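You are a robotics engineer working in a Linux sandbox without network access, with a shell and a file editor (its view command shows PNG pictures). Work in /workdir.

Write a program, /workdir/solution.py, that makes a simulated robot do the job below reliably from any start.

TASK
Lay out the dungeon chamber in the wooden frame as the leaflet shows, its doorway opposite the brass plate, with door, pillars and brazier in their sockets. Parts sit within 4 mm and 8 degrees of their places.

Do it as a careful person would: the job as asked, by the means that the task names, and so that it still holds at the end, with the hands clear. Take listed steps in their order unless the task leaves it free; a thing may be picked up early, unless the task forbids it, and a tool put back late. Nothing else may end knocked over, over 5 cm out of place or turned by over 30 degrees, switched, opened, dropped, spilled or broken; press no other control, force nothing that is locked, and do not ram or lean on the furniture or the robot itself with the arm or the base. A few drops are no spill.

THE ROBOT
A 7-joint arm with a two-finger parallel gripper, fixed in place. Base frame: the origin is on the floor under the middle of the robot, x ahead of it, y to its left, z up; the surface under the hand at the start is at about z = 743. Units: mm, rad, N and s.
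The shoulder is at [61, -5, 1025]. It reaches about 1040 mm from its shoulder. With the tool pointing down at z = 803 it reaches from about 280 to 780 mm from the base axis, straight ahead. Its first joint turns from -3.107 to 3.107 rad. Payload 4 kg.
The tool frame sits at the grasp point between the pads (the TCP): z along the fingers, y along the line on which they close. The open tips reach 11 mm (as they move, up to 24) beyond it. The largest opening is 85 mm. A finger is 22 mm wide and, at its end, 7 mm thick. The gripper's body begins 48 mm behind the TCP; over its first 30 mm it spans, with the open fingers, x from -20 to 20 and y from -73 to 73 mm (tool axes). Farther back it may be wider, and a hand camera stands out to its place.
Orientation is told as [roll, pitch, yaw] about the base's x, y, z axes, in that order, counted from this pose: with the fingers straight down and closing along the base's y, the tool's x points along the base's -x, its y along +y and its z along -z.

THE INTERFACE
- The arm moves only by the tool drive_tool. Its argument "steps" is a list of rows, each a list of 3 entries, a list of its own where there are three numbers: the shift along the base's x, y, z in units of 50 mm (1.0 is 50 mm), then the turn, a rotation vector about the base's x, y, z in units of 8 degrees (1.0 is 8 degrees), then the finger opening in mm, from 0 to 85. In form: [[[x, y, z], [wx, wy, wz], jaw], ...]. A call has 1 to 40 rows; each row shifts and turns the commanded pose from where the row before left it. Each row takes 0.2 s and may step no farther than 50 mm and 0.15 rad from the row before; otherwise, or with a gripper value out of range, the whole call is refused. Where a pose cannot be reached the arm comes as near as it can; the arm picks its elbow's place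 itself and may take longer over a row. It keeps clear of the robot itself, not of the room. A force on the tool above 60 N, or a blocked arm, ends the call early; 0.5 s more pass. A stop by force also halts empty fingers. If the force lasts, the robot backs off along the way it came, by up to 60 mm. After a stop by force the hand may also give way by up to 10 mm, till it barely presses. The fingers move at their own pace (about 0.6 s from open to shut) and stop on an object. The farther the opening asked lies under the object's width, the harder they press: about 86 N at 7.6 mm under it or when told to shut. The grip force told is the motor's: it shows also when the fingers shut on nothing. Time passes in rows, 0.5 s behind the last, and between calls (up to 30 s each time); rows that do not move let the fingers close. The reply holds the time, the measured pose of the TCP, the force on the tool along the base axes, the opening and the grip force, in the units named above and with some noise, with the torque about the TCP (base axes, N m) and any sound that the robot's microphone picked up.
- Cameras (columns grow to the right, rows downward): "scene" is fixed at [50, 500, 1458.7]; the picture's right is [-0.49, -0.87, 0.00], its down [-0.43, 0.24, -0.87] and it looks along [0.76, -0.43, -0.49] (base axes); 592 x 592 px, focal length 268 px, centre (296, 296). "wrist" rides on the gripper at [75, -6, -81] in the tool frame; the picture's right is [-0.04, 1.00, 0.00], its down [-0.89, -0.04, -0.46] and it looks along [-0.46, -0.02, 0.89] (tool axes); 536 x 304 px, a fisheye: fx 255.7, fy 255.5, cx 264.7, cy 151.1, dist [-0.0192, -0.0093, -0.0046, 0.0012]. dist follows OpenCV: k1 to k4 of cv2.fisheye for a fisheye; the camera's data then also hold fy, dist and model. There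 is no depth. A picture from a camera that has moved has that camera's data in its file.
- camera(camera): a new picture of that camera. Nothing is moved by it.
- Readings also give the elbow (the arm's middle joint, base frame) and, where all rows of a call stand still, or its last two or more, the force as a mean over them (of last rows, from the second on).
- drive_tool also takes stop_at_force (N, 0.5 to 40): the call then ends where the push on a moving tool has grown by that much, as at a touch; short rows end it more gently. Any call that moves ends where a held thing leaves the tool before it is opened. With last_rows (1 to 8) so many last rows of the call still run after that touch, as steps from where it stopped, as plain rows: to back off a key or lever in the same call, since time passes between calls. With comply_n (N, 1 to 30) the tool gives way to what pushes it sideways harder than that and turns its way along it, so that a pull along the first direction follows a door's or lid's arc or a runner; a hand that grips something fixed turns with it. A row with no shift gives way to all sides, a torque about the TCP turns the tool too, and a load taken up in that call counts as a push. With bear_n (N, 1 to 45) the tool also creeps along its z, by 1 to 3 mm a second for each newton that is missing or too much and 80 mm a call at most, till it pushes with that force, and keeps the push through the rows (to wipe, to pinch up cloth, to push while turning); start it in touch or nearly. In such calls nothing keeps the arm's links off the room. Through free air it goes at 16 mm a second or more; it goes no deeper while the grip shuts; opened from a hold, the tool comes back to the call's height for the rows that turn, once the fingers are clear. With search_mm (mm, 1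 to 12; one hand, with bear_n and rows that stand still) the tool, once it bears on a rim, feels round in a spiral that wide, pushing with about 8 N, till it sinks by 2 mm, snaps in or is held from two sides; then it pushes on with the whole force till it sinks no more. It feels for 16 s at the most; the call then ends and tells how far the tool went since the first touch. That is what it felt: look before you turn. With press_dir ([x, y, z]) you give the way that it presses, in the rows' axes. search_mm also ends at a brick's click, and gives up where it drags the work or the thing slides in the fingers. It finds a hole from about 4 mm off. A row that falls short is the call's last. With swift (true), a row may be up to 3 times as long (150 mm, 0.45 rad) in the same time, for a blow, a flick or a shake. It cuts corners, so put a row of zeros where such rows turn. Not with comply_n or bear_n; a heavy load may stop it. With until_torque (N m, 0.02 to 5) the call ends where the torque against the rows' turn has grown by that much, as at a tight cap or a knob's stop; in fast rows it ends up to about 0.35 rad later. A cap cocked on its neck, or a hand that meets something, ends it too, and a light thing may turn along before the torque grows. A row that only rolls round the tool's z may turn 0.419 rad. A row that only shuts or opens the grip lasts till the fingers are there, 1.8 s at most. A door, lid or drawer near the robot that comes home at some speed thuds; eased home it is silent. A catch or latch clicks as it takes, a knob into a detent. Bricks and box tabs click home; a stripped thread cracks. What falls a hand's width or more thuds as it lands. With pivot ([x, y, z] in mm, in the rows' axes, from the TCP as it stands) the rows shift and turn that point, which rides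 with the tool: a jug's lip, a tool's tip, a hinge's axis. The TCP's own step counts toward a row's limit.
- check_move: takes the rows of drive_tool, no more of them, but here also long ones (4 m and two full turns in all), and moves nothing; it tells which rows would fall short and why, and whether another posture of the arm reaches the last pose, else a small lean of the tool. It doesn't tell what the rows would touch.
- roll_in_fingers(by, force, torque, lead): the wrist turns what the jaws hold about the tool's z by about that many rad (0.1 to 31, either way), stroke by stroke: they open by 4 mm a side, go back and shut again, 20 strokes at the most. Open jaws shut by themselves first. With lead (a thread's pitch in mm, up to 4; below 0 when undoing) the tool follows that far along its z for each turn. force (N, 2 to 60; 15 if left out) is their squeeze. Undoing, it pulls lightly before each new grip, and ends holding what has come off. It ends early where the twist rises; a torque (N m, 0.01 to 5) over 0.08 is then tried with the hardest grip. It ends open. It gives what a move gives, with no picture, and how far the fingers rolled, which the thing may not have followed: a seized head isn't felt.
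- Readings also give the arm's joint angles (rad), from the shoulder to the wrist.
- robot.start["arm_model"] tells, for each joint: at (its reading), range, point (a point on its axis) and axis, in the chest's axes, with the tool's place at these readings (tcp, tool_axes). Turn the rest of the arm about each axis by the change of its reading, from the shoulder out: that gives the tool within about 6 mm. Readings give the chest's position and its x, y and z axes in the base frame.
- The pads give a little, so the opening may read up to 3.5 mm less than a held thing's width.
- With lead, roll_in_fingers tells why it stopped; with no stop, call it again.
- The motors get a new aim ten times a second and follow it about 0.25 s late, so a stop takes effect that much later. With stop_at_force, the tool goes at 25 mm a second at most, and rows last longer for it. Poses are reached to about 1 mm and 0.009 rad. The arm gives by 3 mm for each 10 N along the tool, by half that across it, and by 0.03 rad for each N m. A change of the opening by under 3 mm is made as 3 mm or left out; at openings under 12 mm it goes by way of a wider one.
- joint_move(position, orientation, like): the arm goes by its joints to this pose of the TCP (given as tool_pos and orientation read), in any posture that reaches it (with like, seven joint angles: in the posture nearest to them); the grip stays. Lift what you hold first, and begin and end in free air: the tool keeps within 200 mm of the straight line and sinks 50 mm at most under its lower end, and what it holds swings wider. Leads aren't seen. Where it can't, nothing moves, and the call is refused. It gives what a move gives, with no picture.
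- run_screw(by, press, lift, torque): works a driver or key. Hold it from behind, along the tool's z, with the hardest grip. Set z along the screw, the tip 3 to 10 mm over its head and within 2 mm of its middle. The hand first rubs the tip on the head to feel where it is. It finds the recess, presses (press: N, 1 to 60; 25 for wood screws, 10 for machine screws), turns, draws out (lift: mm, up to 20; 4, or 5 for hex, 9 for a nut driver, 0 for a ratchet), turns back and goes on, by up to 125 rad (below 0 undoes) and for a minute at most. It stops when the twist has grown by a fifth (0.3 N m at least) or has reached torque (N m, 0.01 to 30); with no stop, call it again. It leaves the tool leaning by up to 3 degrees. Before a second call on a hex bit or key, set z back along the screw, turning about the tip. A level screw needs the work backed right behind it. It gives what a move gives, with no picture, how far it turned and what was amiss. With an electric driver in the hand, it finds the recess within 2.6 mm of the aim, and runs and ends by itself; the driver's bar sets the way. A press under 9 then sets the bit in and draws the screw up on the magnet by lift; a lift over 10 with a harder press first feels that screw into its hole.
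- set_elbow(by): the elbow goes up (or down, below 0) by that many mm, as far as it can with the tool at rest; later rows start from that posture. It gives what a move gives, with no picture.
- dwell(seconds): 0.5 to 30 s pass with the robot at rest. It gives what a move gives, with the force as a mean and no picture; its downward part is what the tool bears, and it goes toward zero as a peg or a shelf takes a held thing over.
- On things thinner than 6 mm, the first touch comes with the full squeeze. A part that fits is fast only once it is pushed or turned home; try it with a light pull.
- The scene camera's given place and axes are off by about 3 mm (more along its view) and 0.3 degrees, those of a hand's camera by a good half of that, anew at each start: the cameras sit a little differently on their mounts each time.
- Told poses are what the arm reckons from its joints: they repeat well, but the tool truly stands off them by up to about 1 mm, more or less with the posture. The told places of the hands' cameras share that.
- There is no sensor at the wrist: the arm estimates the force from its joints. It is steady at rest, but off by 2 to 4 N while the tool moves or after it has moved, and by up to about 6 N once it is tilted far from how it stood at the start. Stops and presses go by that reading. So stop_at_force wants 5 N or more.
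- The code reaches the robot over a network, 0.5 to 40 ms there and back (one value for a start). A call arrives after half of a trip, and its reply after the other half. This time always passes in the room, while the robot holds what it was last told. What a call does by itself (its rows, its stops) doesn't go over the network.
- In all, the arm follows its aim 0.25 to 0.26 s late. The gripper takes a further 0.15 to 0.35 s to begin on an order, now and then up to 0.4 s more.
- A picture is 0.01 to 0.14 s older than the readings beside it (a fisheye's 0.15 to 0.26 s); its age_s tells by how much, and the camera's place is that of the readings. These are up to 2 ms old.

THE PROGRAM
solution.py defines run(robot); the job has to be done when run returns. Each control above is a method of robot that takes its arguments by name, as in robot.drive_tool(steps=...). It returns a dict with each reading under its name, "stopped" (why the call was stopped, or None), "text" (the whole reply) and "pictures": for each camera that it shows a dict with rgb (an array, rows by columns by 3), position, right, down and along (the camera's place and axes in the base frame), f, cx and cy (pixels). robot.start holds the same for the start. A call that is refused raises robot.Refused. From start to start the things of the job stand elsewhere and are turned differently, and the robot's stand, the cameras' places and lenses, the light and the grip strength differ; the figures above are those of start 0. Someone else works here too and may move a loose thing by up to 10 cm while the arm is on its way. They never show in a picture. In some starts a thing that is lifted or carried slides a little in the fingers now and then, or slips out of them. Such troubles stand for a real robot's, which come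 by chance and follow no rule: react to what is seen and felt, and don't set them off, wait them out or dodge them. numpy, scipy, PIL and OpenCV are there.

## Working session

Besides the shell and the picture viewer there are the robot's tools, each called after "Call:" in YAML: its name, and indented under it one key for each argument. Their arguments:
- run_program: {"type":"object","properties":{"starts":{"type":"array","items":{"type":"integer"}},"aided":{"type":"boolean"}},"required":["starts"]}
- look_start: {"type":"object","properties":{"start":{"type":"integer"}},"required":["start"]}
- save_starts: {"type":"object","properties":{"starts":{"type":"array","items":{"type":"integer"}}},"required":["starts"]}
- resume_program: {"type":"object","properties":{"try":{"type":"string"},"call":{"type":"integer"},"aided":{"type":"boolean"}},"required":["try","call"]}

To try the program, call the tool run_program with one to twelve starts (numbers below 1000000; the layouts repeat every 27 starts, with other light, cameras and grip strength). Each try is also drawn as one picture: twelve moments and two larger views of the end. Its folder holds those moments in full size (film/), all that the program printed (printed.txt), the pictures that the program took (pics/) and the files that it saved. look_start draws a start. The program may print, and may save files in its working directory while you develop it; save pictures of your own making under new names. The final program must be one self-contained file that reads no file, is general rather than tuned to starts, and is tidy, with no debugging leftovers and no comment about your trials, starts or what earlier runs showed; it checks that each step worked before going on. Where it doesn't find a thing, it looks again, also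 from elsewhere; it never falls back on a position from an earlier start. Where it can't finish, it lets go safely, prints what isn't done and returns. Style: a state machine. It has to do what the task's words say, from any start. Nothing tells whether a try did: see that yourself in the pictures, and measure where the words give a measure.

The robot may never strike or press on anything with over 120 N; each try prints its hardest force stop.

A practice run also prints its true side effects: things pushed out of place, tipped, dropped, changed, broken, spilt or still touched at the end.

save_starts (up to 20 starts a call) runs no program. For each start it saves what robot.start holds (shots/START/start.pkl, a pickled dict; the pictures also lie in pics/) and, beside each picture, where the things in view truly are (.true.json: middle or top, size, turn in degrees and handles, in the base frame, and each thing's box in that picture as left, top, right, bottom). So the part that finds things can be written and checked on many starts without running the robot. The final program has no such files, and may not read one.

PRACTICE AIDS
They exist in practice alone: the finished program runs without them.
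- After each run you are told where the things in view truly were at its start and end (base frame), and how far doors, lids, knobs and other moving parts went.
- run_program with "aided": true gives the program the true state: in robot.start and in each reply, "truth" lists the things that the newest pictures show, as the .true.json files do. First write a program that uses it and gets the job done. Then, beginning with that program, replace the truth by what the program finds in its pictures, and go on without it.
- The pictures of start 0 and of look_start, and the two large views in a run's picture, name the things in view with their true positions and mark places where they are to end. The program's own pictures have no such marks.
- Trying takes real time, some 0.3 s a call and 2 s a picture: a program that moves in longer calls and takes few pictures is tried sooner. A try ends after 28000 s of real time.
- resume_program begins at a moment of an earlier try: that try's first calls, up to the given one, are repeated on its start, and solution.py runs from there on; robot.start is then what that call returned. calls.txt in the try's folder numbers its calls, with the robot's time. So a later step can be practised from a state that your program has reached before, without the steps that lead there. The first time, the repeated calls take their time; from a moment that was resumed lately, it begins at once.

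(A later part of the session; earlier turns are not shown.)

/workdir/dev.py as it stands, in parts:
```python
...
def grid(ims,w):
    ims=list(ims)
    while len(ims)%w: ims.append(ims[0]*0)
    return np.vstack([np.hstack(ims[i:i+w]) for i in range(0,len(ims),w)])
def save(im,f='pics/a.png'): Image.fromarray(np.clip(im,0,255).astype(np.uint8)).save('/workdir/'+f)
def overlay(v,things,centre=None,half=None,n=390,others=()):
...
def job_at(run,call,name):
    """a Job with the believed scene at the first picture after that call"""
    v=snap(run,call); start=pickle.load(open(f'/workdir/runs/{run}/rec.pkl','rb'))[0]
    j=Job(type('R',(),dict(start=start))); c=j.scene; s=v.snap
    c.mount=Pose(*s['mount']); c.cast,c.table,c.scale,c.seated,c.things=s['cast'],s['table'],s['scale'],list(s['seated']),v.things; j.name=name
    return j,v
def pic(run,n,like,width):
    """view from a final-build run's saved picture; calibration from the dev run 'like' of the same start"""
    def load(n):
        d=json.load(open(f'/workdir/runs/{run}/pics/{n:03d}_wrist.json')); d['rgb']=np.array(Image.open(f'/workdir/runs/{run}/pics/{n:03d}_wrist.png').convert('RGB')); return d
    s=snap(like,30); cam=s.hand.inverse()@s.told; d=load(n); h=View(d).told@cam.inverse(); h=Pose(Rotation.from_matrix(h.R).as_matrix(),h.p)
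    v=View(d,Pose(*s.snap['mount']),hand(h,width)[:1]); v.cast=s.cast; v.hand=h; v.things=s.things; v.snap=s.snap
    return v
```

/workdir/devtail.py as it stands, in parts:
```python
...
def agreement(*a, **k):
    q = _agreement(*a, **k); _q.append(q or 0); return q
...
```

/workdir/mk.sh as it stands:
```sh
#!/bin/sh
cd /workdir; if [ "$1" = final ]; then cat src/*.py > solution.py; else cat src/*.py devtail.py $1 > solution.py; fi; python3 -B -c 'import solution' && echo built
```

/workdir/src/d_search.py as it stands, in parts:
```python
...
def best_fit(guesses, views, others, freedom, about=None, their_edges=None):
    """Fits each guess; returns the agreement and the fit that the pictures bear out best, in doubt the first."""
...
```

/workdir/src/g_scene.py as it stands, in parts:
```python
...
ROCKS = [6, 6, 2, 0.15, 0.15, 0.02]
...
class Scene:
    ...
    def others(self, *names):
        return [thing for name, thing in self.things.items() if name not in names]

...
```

View /workdir/pics/a.png

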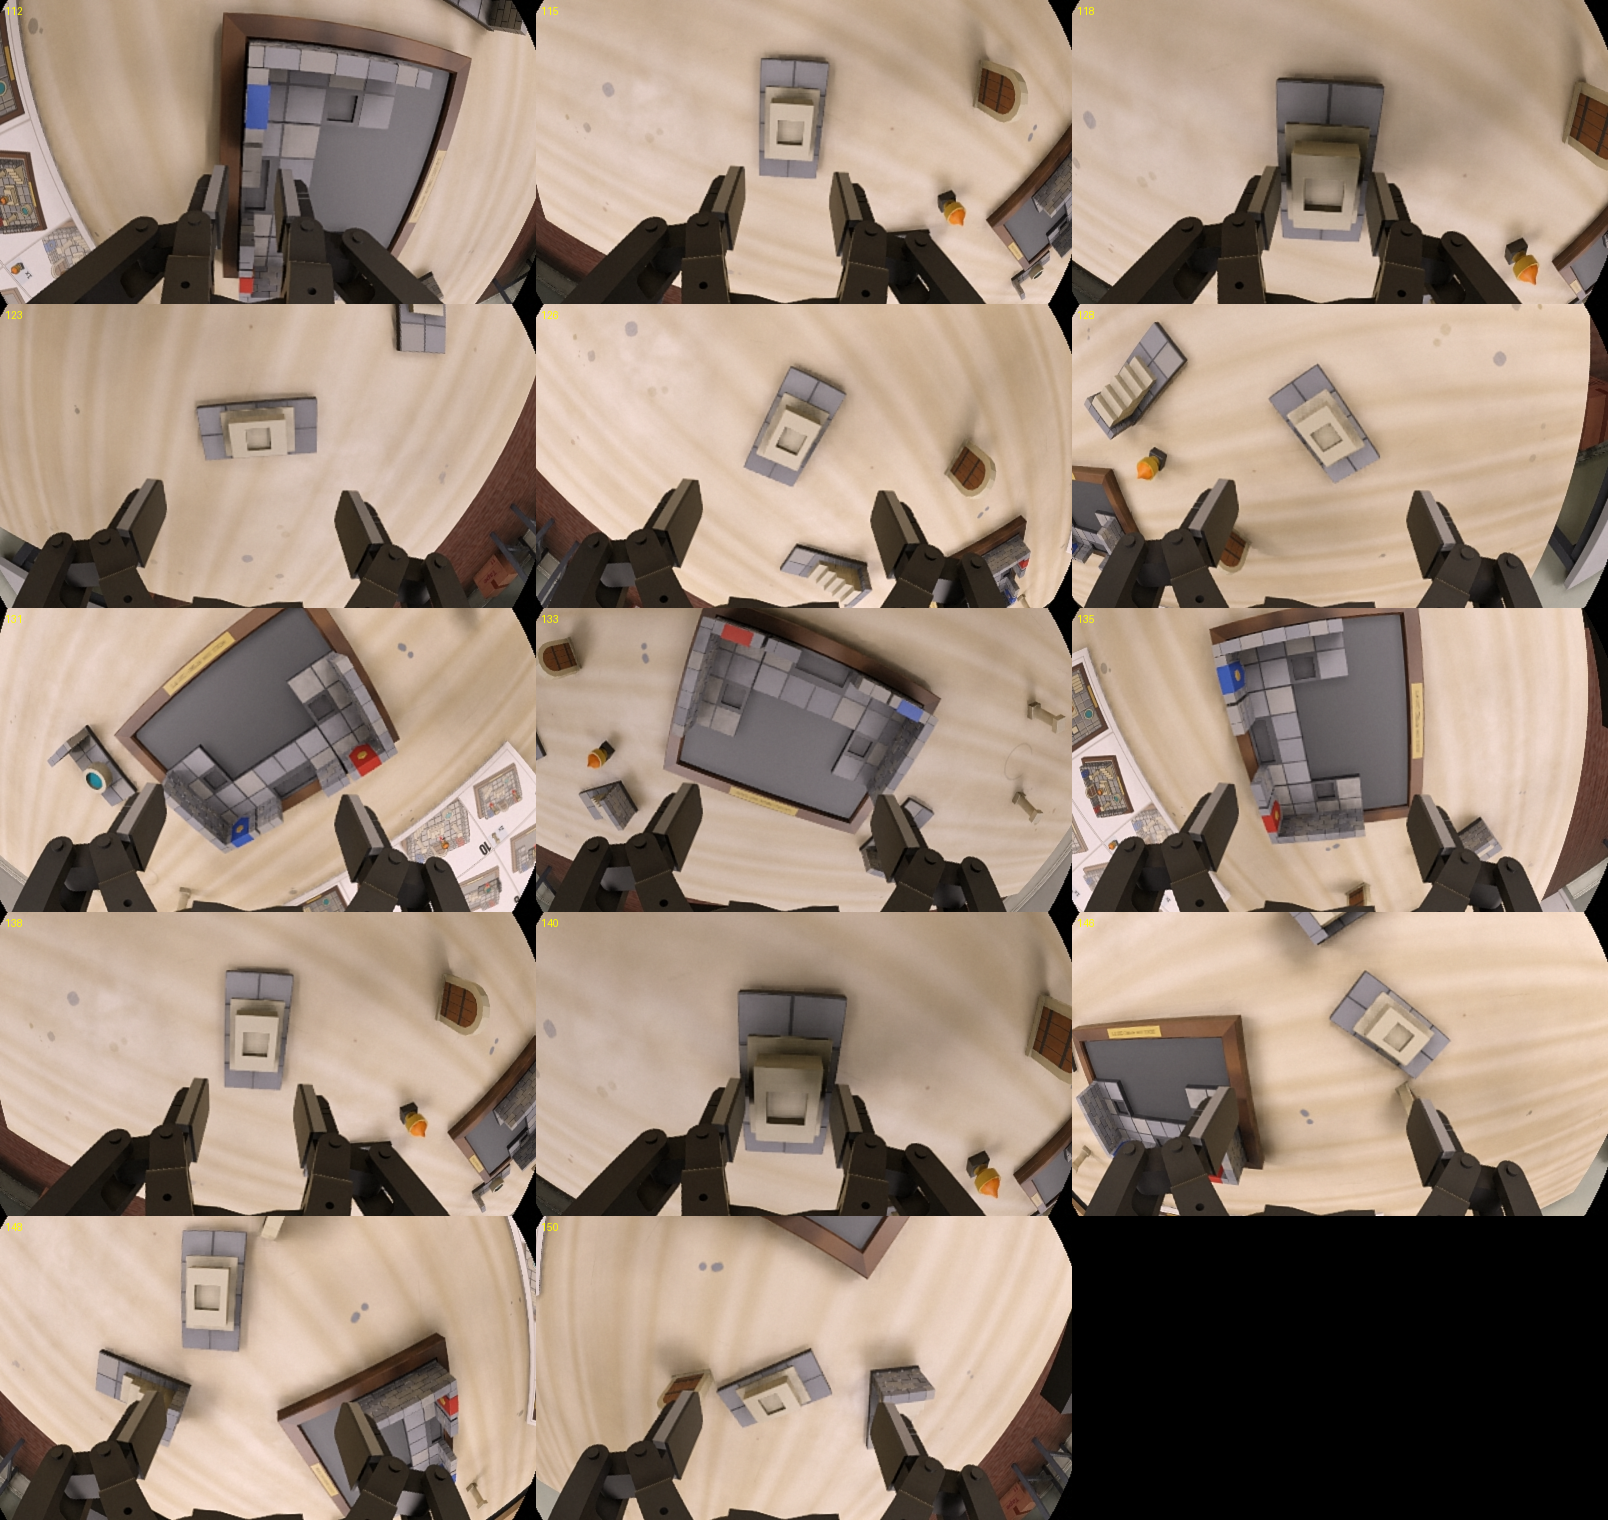

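```bash
cd /workdir && cat > mont3.py <<'E'
import sys,glob,os
from PIL import Image,ImageDraw
run=sys.argv[1]; a,b=int(sys.argv[2]),int(sys.argv[3]); w=int(sys.argv[4]) if len(sys.argv)>4 else 9
fs=[f for f in sorted(glob.glob(f'runs/{run}/pics/*_wrist.png')) if a<=int(os.path.basename(f)[:3])<=b]
W=1800//w; H=W*304//536
M=Image.new('RGB',(W*w,H*((len(fs)+w-1)//w)))
for i,f in enumerate(fs):
    im=Image.open(f).convert('RGB').resize((W,H),Image.LANCZOS); d=ImageDraw.Draw(im); d.rectangle((0,0,22,12),fill=0); d.text((2,1),os.path.basename(f)[:3],fill=(255,255,0)); M.paste(im,(W*(i%w),H*(i//w)))
M.save('pics/a.png'); print(len(fs),M.size)
E
python3 mont3.py 053_start1006 40 999 10
```

```text
120 (1800, 1224)
```

View /workdir/pics/a.png

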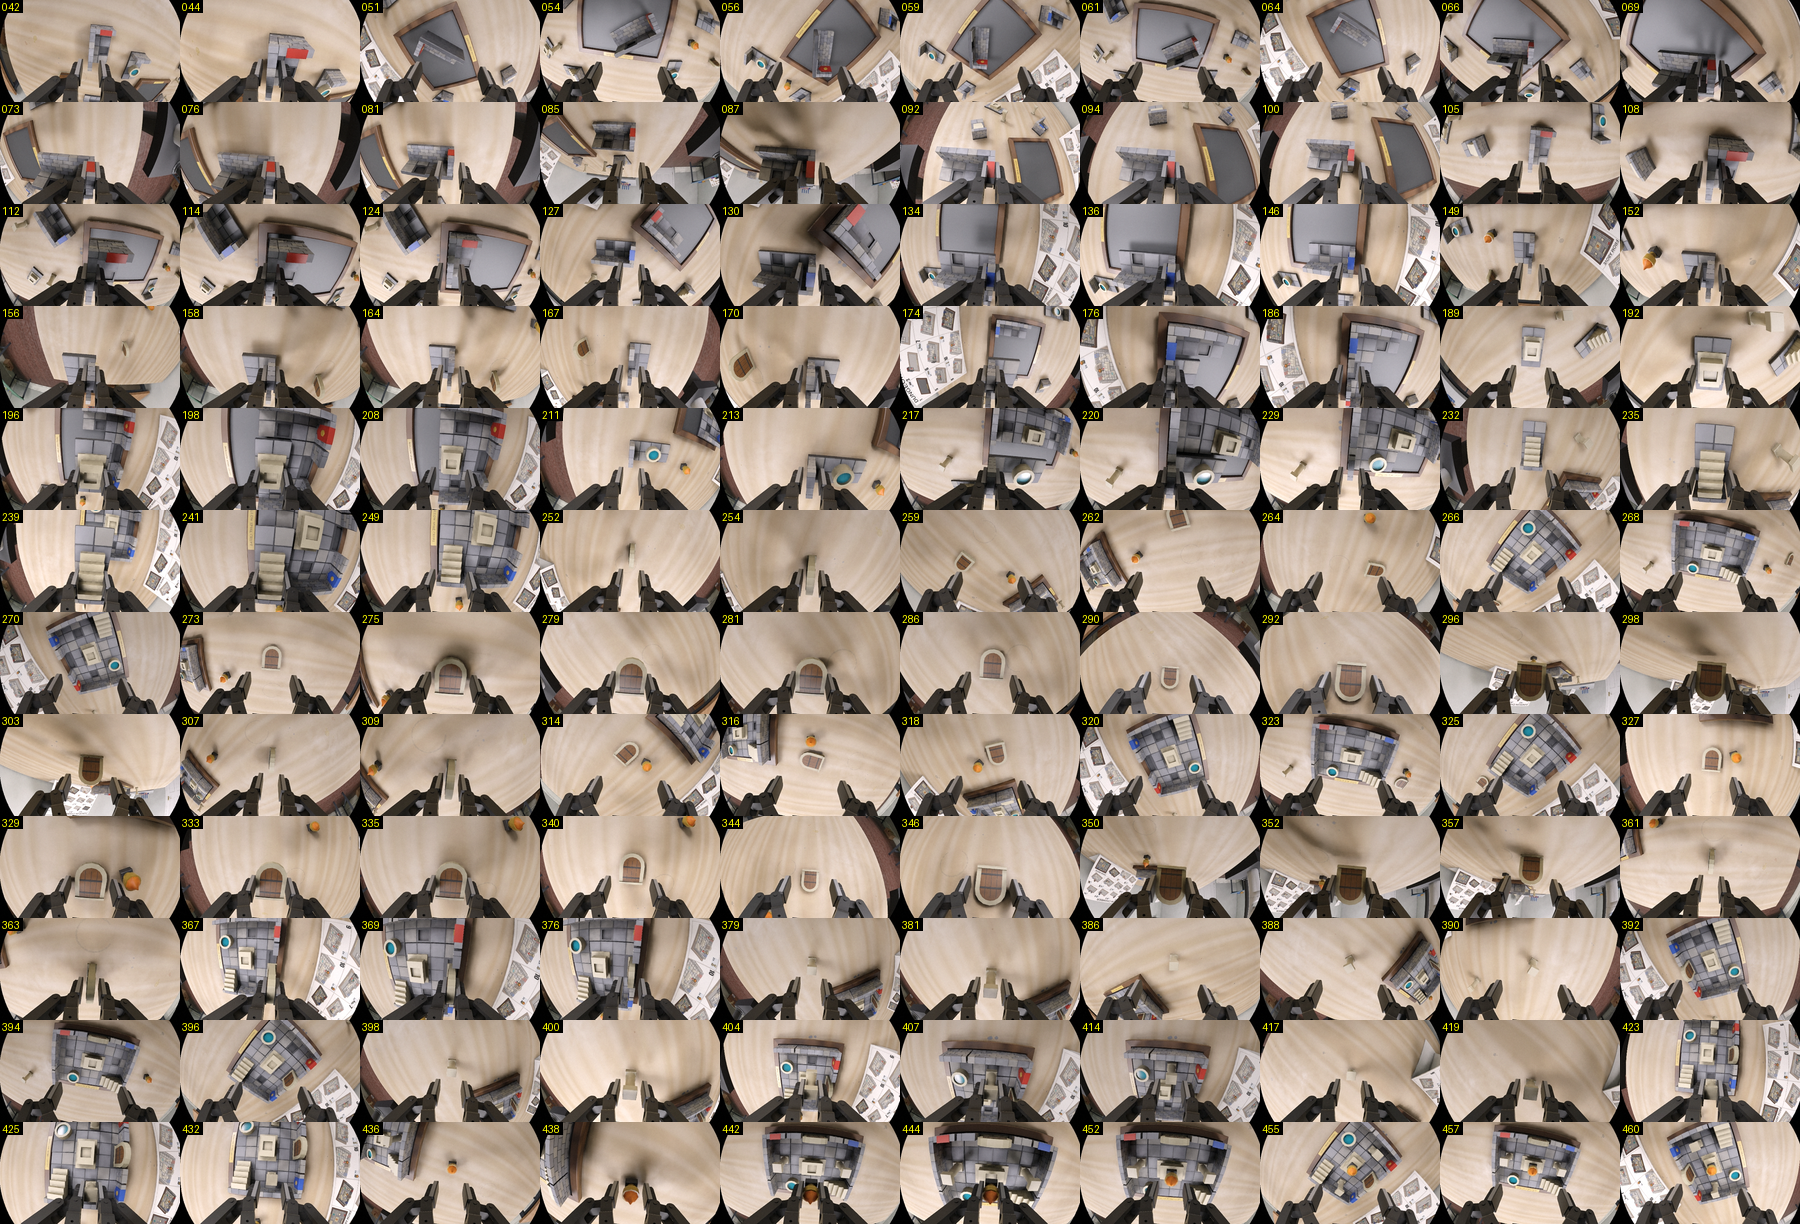

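```bash
cd /workdir && for s in 1021 1010 1004 26; do python3 mont3.py 053_start$s 40 999 10; cp pics/a.png pics/m$s.png; done
```

```text
108 (1800, 1122)
103 (1800, 1122)
76 (1800, 816)
68 (1800, 714)
```

View /workdir/pics/m1021.png

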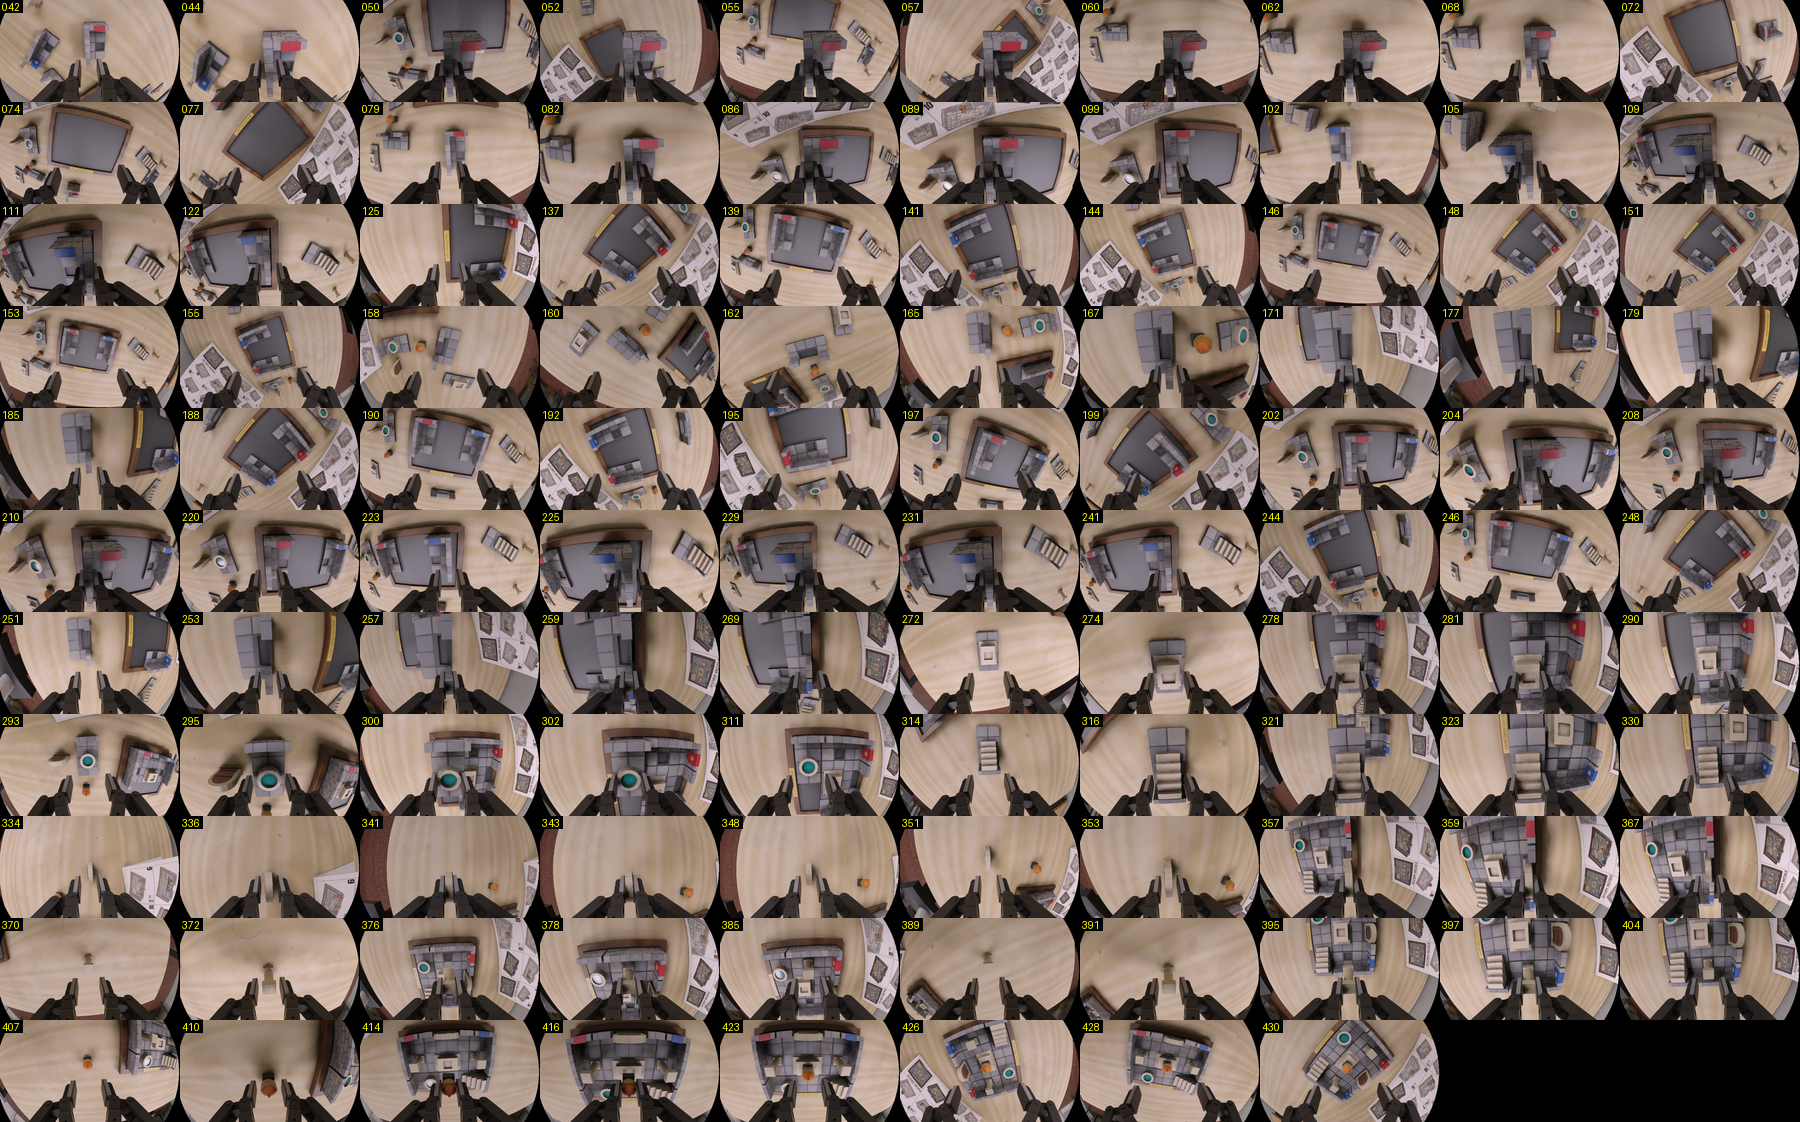

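View /workdir/pics/m1010.png

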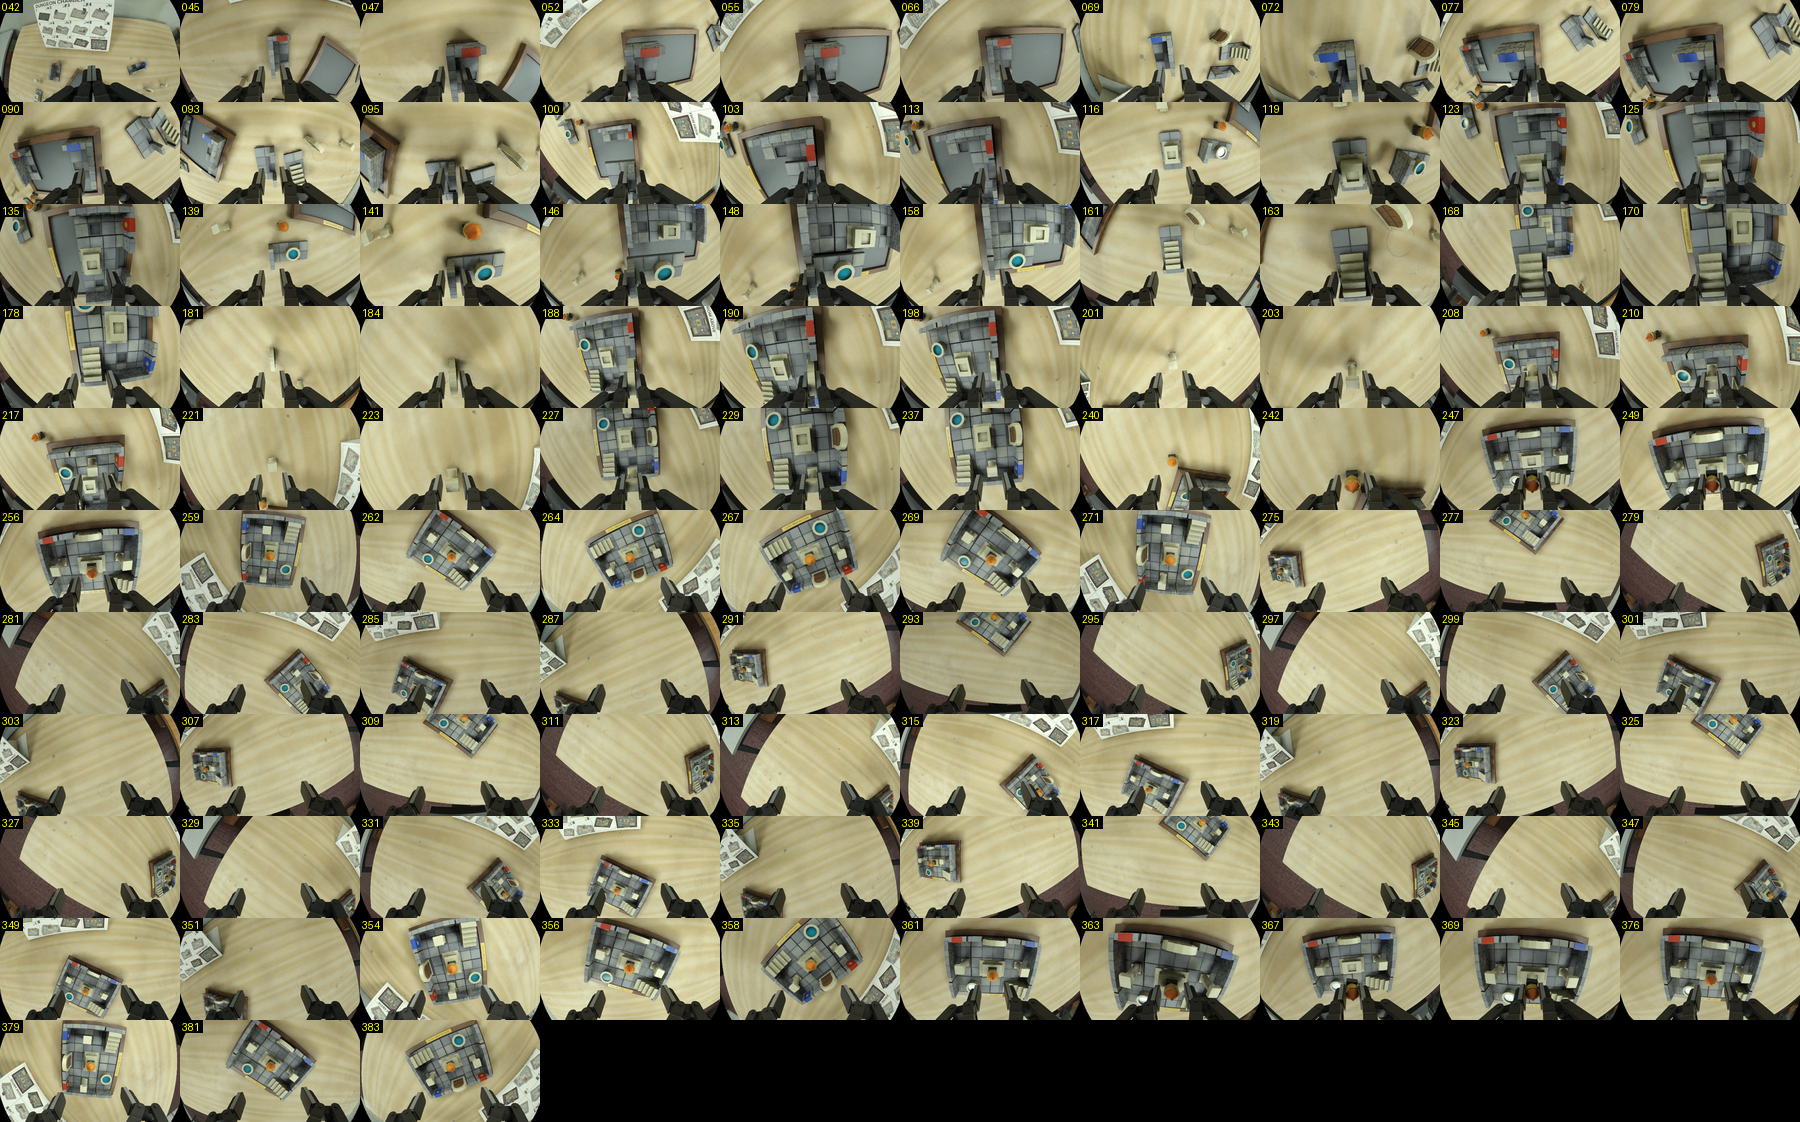

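View /workdir/pics/m1004.png

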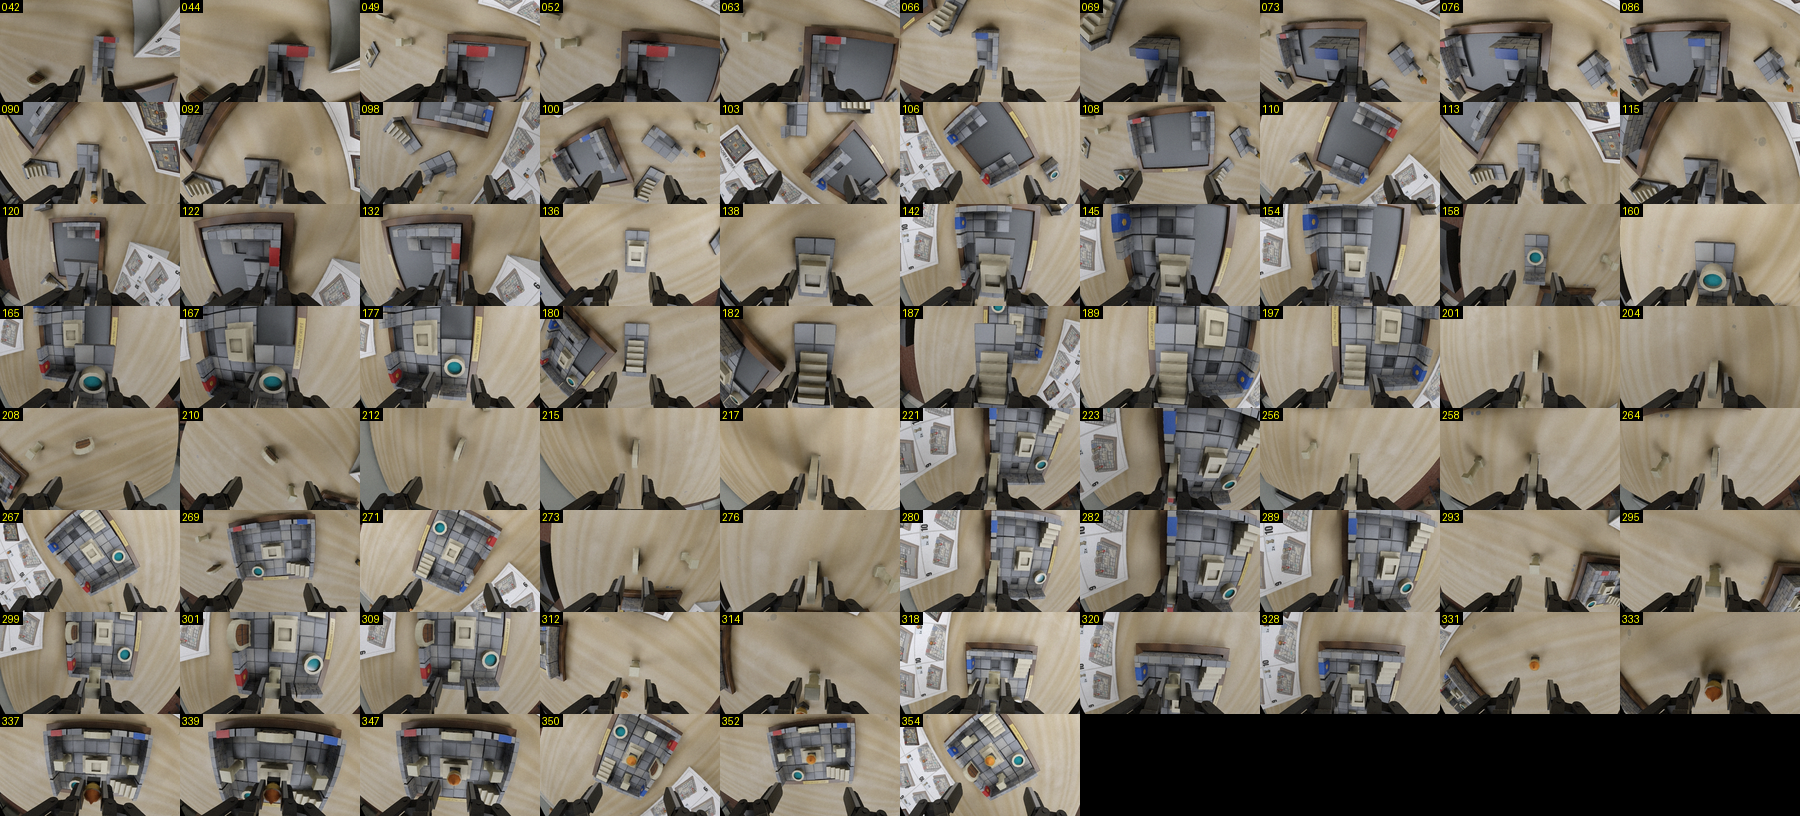

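View /workdir/pics/m26.png

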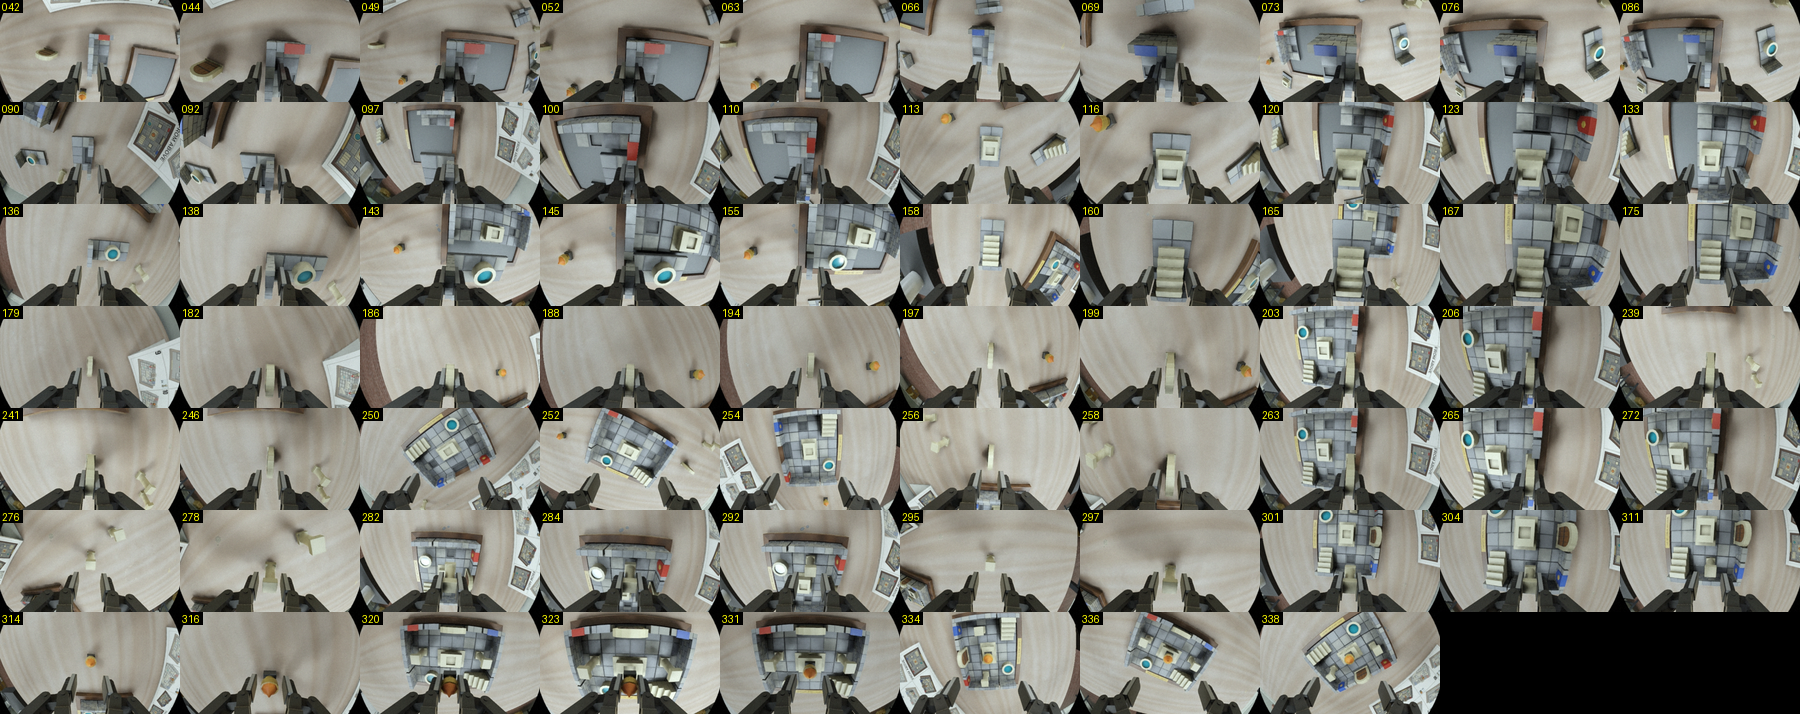

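```bash
cd /workdir
./mk.sh; cat dev.py
```

```text
built
import glob,pickle,json,sys,time
from PIL import Image
for f in sorted(glob.glob('/workdir/src/*.py')): exec(compile(open(f).read(),f,'exec'))
KIND={'terrain':'frame','arched':'door','stone':'pillar'}
def kind_of(t): w=t['name'].split()[0]; return KIND.get(w,w)
def true_things(truth,s=None):
    if s is None: s=[t for t in truth if kind_of(t)=='frame'][0]['size'][0]/232
    return [Thing(kind_of(t),SHAPES[kind_of(t)],Pose(turn_z(np.radians(t['yaw'])),t['centre'][:2]+[t['foot_top_z'][0]+FRAME_BOARD*s*(kind_of(t)=='frame')]),s) for t in truth if kind_of(t)!='leaflet']
def grid(ims,w):
    ims=list(ims)
    while len(ims)%w: ims.append(ims[0]*0)
    return np.vstack([np.hstack(ims[i:i+w]) for i in range(0,len(ims),w)])
def save(im,f='pics/a.png'): Image.fromarray(np.clip(im,0,255).astype(np.uint8)).save('/workdir/'+f)
def overlay(v,things,centre=None,half=None,n=390,others=()):
    if centre is None: centre=things[0].middle
    if half is None: half=things[0].radius*1.1
    c=v.project(centre); k=n/(2*half*v.focal[0]/norm(centre-v.pose.p))
    U=np.stack(np.meshgrid(np.arange(n),np.arange(n)),-1); im=v.colours(c+(U-n/2)/k).clip(0,255).astype(np.uint8).copy()
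    for t in things:
        m=EdgeMatch(v,t,[o for o in list(things)+list(others) if o is not t],2)
        for p,a,l,o,w in zip(m.pixels,m.across,m.length,m.offset,m.weight):
            d=a[::-1]*[1,-1]*l*.2
            cv2.line(im,tuple((((p-d-c)*k+n/2)*16).astype(int)),tuple((((p+d-c)*k+n/2)*16).astype(int)),(0,255,0) if abs(o)<.8 and w>0.01 else (255,0,255),1,cv2.LINE_AA,4)
    return im
def load_log(run):
    L=pickle.load(open(f'/workdir/runs/{run}/log.pkl','rb')); V=[]
    for l in L:
        v=View(l['pic'],in_the_way=[Thing('fingers',fingers(round(l['w'])),Pose(*l['pose']),1)] if l['tag']!='scene' else []); v.tag=l['tag']; v.log=l; V.append(v)
    return V
RUNS=['007_start%d'%s for s in (0,1,3,5,6,34,35,9,38,10)]
_recs={}
def snap(run,call):
    """view + believed things at the first picture taken at or after that call"""
    if run not in _recs: _recs.clear(); _recs[run]=pickle.load(open(f'/workdir/runs/{run}/rec.pkl','rb'))[1],pickle.load(open(f'/workdir/runs/{run}/snaps.pkl','rb'))
    C,S=_recs[run]; s=[s for s in S if s['call']>call][0]; r=C[s['call']-1][2]
    v=View(r['pictures']['wrist'],Pose(*S[-1]['mount']),hand(Pose(*s['pose']),s['width'])[:1])
    if S[-1]['cast'] is not None: v.cast=S[-1]['cast']
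    v.truth=r.get('truth'); v.snap=s; v.hand=Pose(*s['pose']); v.things={n:Thing(k,SHAPES[k],Pose(R,p),sc) for n,(k,R,p,sc) in s['things'].items()}
    return v
import re
def calls(run,pat): return [(int(re.search(r'call (\d+)',l).group(1)),re.search(r'\[(.*?)\]',l).group(1)) for l in open(f'/workdir/runs/{run}/trace.txt') if re.match(pat,l)]
def runs(*ns): return [p.split('/')[-2] for n in ns for p in sorted(glob.glob('/workdir/runs/%03d_start*/snaps.pkl'%n))]
def job_at(run,call,name):
    """a Job with the believed scene at the first picture after that call"""
    v=snap(run,call); start=pickle.load(open(f'/workdir/runs/{run}/rec.pkl','rb'))[0]
    j=Job(type('R',(),dict(start=start))); c=j.scene; s=v.snap
    c.mount=Pose(*s['mount']); c.cast,c.table,c.scale,c.seated,c.things=s['cast'],s['table'],s['scale'],list(s['seated']),v.things; j.name=name
    return j,v
def pic(run,n,like,width):
    """view from a final-build run's saved picture; calibration from the dev run 'like' of the same start"""
    def load(n):
        d=json.load(open(f'/workdir/runs/{run}/pics/{n:03d}_wrist.json')); d['rgb']=np.array(Image.open(f'/workdir/runs/{run}/pics/{n:03d}_wrist.png').convert('RGB')); return d
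    s=snap(like,30); cam=s.hand.inverse()@s.told; d=load(n); h=View(d).told@cam.inverse(); h=Pose(Rotation.from_matrix(h.R).as_matrix(),h.p)
    v=View(d,Pose(*s.snap['mount']),hand(h,width)[:1]); v.cast=s.cast; v.hand=h; v.things=s.things; v.snap=s.snap
    return v
```

Call:
run_program:
  starts: [1010]
  aided: true

```text
start 1010: the program ran to its end; ended at 419 s after 229 calls; force stops 0; side effects: none; picture: runs/054_start1010/film.png
truly, at the start (base frame, mm): terrain frame middle [632.0, 52.0, 750.0], turned -127.0 degrees; red banner tile middle [755.0, 220.0, 763.0], turned -100.0 degrees; blue banner tile middle [738.0, -227.0, 763.0], turned -172.0 degrees; doorway tile middle [549.0, -161.0, 763.0], turned -179.0 degrees; dais tile middle [598.0, 359.0, 753.0], turned -14.0 degrees; well tile middle [562.0, 244.0, 763.0], turned -117.0 degrees; stair tile middle [529.0, -239.0, 763.0], turned -170.0 degrees; arched door middle [603.0, -279.0, 769.0], turned -132.0 degrees; stone pillar middle [703.0, 338.0, 768.0], turned -107.0 degrees; stone pillar middle [598.0, -399.0, 768.0], turned -140.0 degrees; brazier middle [626.0, 227.0, 763.0], turned -110.0 degrees
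truly, at the end (base frame, mm): terrain frame middle [632.0, 52.0, 750.0], turned -127.0 degrees; red banner tile middle [698.0, 97.0, 775.0], turned -127.0 degrees; blue banner tile middle [608.0, -23.0, 775.0], turned -127.0 degrees; doorway tile middle [672.0, 21.0, 775.0], turned -127.0 degrees; dais tile middle [633.0, 51.0, 765.0], turned 53.0 degrees; well tile middle [623.0, 122.0, 775.0], turned -127.0 degrees; stair tile middle [564.0, 42.0, 775.0], turned -127.0 degrees; arched door middle [683.0, 13.0, 785.0], turned -127.0 degrees; stone pillar middle [606.0, -6.0, 784.0], turned -37.0 degrees; stone pillar middle [681.0, 94.0, 784.0], turned -36.0 degrees; brazier middle [633.0, 51.0, 796.0], turned -126.0 degrees; leaflet middle [975.0, 97.0, 866.0], turned -100.0 degrees
The chamber is laid out.
{'approach': 10} cpu 77
```

```bash
cd /workdir && tail -22 runs/054_start1010/trace.txt | cut -c1-170; cat > t29.py <<'E'
from dev import *
np.set_printoptions(precision=1,suppress=True,linewidth=200)
like='054_start1010'; j,_=job_at(like,226,'brazier'); c=j.scene
ims=[]
for ns in ((259,262,264),(267,269,271),(354,356,358),(379,381,383)):
    V=[pic('053_start1010',n,like,85) for n in ns]
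    b=c.things['brazier']; o=c.others('brazier')
    q,t=best_fit([b],V,o,ROCKS); print(ns,'q %.2f'%q,t.middle-b.middle,np.degrees(t.pose.tilt),'as is %.2f'%agreement(b,V,o),[round(agreement(t,[v],o),2) for v in V])
    ims+=[overlay(v,[t],others=o,half=35,n=300) for v in V]
save(grid(ims,6))
E
python3 t29.py; for f in runs/05[2]*/trace.txt runs/047*/trace.txt; do tac $f | awk '/^INSPECT/{exit} /see/{print}' | tac | sed -E 's/.* q([0-9.]+) .*/\1/' | tr '\n' ' '; echo; done
```

```text
     offset [ 0.2 -0.2 -0.8] F [0.3 0.4 1.4] misses
PRESS [brazier] call 216 t 396 cpu 74
     offset [-0.1  0.  -0.8] F [-0.7  0.3  3.6] misses
LET_GO [brazier] call 218 t 398 cpu 74
CHECK [brazier] call 220 t 401 cpu 74
     see frame True q0.65 d [0.1 0.2 0.4] [-0.   0.   0.1] err [-0.2 -0.6 -0.7] yaw -0.0 tilt 0/0
     see brazier True q0.76 d [ 1.6  0.4 -0.4] [-0.3  1.1 -0. ] err [-0.3 -1.2 -0.7] yaw -0.6 tilt 1/0
NEXT_STEP [brazier] call 221 t 401 cpu 74
INSPECT [None] call 221 t 401 cpu 74
     see frame True q0.62 d [-0.4 -0.1  0.6] [ 0.1  0.2 -0.3] err [-0.  -1.  -1.3] yaw 0.2 tilt 0/0
     see frame True q0.66 d [-0.2  0.1 -0.1] [ 0.1  0.1 -0.3] err [ 0.2 -1.2 -1.2] yaw 0.5 tilt 0/0
     see red banner tile True q0.64 d [-0.8  0.7  0.1] [ 0.1 -0.3 -0. ] err [-0.4 -0.7 -1.7] yaw 0.7 tilt 0/0
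     see blue banner tile True q0.69 d [ 0.9 -0.   0. ] [-0.2 -0.3  0.5] err [-0.2 -1.1 -1.7] yaw 0.3 tilt 0/0
     see doorway tile True q0.69 d [-0.2 -0.4  0.1] [-0.1 -0.4  0.2] err [ 0.2 -0.7 -2. ] yaw 0.4 tilt 0/0
     see dais tile True q0.68 d [-0.2  0.1 -0.1] [-0.1 -0.3  0.4] err [-0.6 -1.3 -1.2] yaw 0.5 tilt 0/0
     see well tile True q0.73 d [0.5 0.3 0. ] [-0.1 -0.3  0.5] err [-1.  -1.  -1.5] yaw 0.4 tilt 0/0
     see stair tile True q0.72 d [ 0.5 -0.  -0. ] [-0.1 -0.2 -0.4] err [-0.6 -1.4 -1.5] yaw 0.7 tilt 0/0
     see door True q0.78 d [-0.1 -0.1 -0.8] [-0.3 -0.4  0.4] err [-0.7 -1.4 -1.5] yaw 0.2 tilt 0/0
     see left pillar True q0.61 d [ 0.5 -0.9 -0.8] [-0.1 -0.4 -0.1] err [-1.  -0.4 -1.5] yaw 0.2 tilt 0/0
     see right pillar True q0.61 d [-0.2 -0.8  0.6] [-1.  -0.   0.1] err [-1.1 -1.1 -1.4] yaw -0.3 tilt 0/0
     see brazier True q0.51 d [ 0.5  0.1 -0.4] [-0.3  0.2  0.1] err [ 0.1 -1.3 -2. ] yaw -0.5 tilt 0/0
FINISH [None] call 228 t 414 cpu 77
(259, 262, 264) q 0.52 [-0.7  0.5  0.4] 4.6897176293904765 as is 0.46 [np.float64(0.46), np.float64(0.58), np.float64(0.53)]
(267, 269, 271) q 0.50 [-1.1  0.1  0.3] 2.898795860757182 as is 0.42 [np.float64(0.44), np.float64(0.65), np.float64(0.41)]
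(354, 356, 358) q 0.52 [-1.2  0.9  0.4] 2.585336448990835 as is 0.40 [np.float64(0.36), np.float64(0.64), np.float64(0.57)]
(379, 381, 383) q 0.56 [-0.   1.6  0.7] 1.6904637255145016 as is 0.36 [np.float64(0.57), np.float64(0.47), np.float64(0.63)]
0.63 0.70 0.63 0.68 0.78 0.69 0.70 0.77 0.63 0.55 0.67 0.52 
0.60 0.68 0.68 0.68 0.72 0.61 0.73 0.73 0.63 0.63 0.66 0.57 
0.60 0.72 0.76 0.69 0.75 0.68 0.78 0.75 0.69 0.63 0.67 0.60 
0.64 0.68 0.74 0.74 0.78 0.64 0.81 0.76 0.74 0.70 0.70 0.60 
0.62 0.66 0.73 0.70 0.73 0.74 0.81 0.75 0.71 0.68 0.64 0.54 
0.60 0.70 0.64 0.65 0.66 0.67 0.74 0.72 0.75 0.53 0.54 0.50 
0.70 0.77 0.78 0.72 0.80 0.72 0.81 0.78 0.74 0.69 0.73 0.66 
0.62 0.67 0.74 0.69 0.77 0.68 0.81 0.82 0.75 0.72 0.73 0.59 
0.61 0.67 0.72 0.66 0.74 0.63 0.78 0.71 0.70 0.58 0.59 0.47 
0.66 0.69 0.71 0.70 0.76 0.73 0.80 0.77 0.76 0.66 0.72 0.54 
0.63 0.76 0.71 0.74 0.69 0.70 0.72 0.70 0.72 0.66 0.62 0.59 
0.64 0.69 0.66 0.66 0.66 0.66 0.69 0.75 0.71 0.59 0.66 0.55 
0.67 0.75 0.74 0.81 0.79 0.82 0.81 0.80 0.69 0.70 0.61 
0.54 0.71 0.68 0.71 0.70 0.73 0.75 0.63 0.58 0.64 0.52 
0.64 0.71 0.73 0.75 0.72 0.81 0.77 0.75 0.63 0.61 0.52 
0.72 0.66 0.70 0.71 0.72 0.80 0.52 0.68 0.69 0.66 0.75 0.78 0.13 0.70 0.76 0.60 0.65 0.63 0.69 0.75 0.75 0.74 0.75 0.74 0.69 0.77 0.62 0.70 0.77 0.59 0.71 0.78 0.56 0.68 0.75 0.59 0.67 0.76 0.64 0.63 0.77 0.56 0.67 0.75 0.67 0.72 0.80 0.64 0.71 0.79 0.62 0.70 0.77 0.65 0.65 0.74 0.66 0.68 0.78 0.66 0.70 0.73 0.58 0.66 0.68 0.60 0.70 0.79 0.58 0.65 0.68 0.52 0.69 0.75 0.66 0.64 0.74 0.66 0.65 0.73 0.61 0.69 0.65 0.62 
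0.65 0.74 0.71 0.78 0.75 0.80 0.78 0.77 0.65 0.68 0.59 
0.51 0.55 0.55 0.58 0.55 0.64 0.61 0.57 0.52 0.52 0.46 
0.60 0.65 0.64 0.72 0.65 0.70 0.73 0.73 0.53 0.58 0.50 
0.66 0.78 0.74 0.76 0.74 0.85 0.77 0.74 0.70 0.64 0.59 
0.59 0.63 0.63 0.70 0.61 0.66 0.68 0.72 0.55 0.53 0.48 
0.68 0.76 0.77 0.80 0.75 0.83 0.82 0.82 0.71 0.75 0.63 
0.58 0.70 0.72 0.71 0.65 0.74 0.78 0.78 0.68 0.72 0.59 
0.66 0.70 0.81 0.79 0.74 0.74 0.80 0.72 0.67 0.73 0.58 
```

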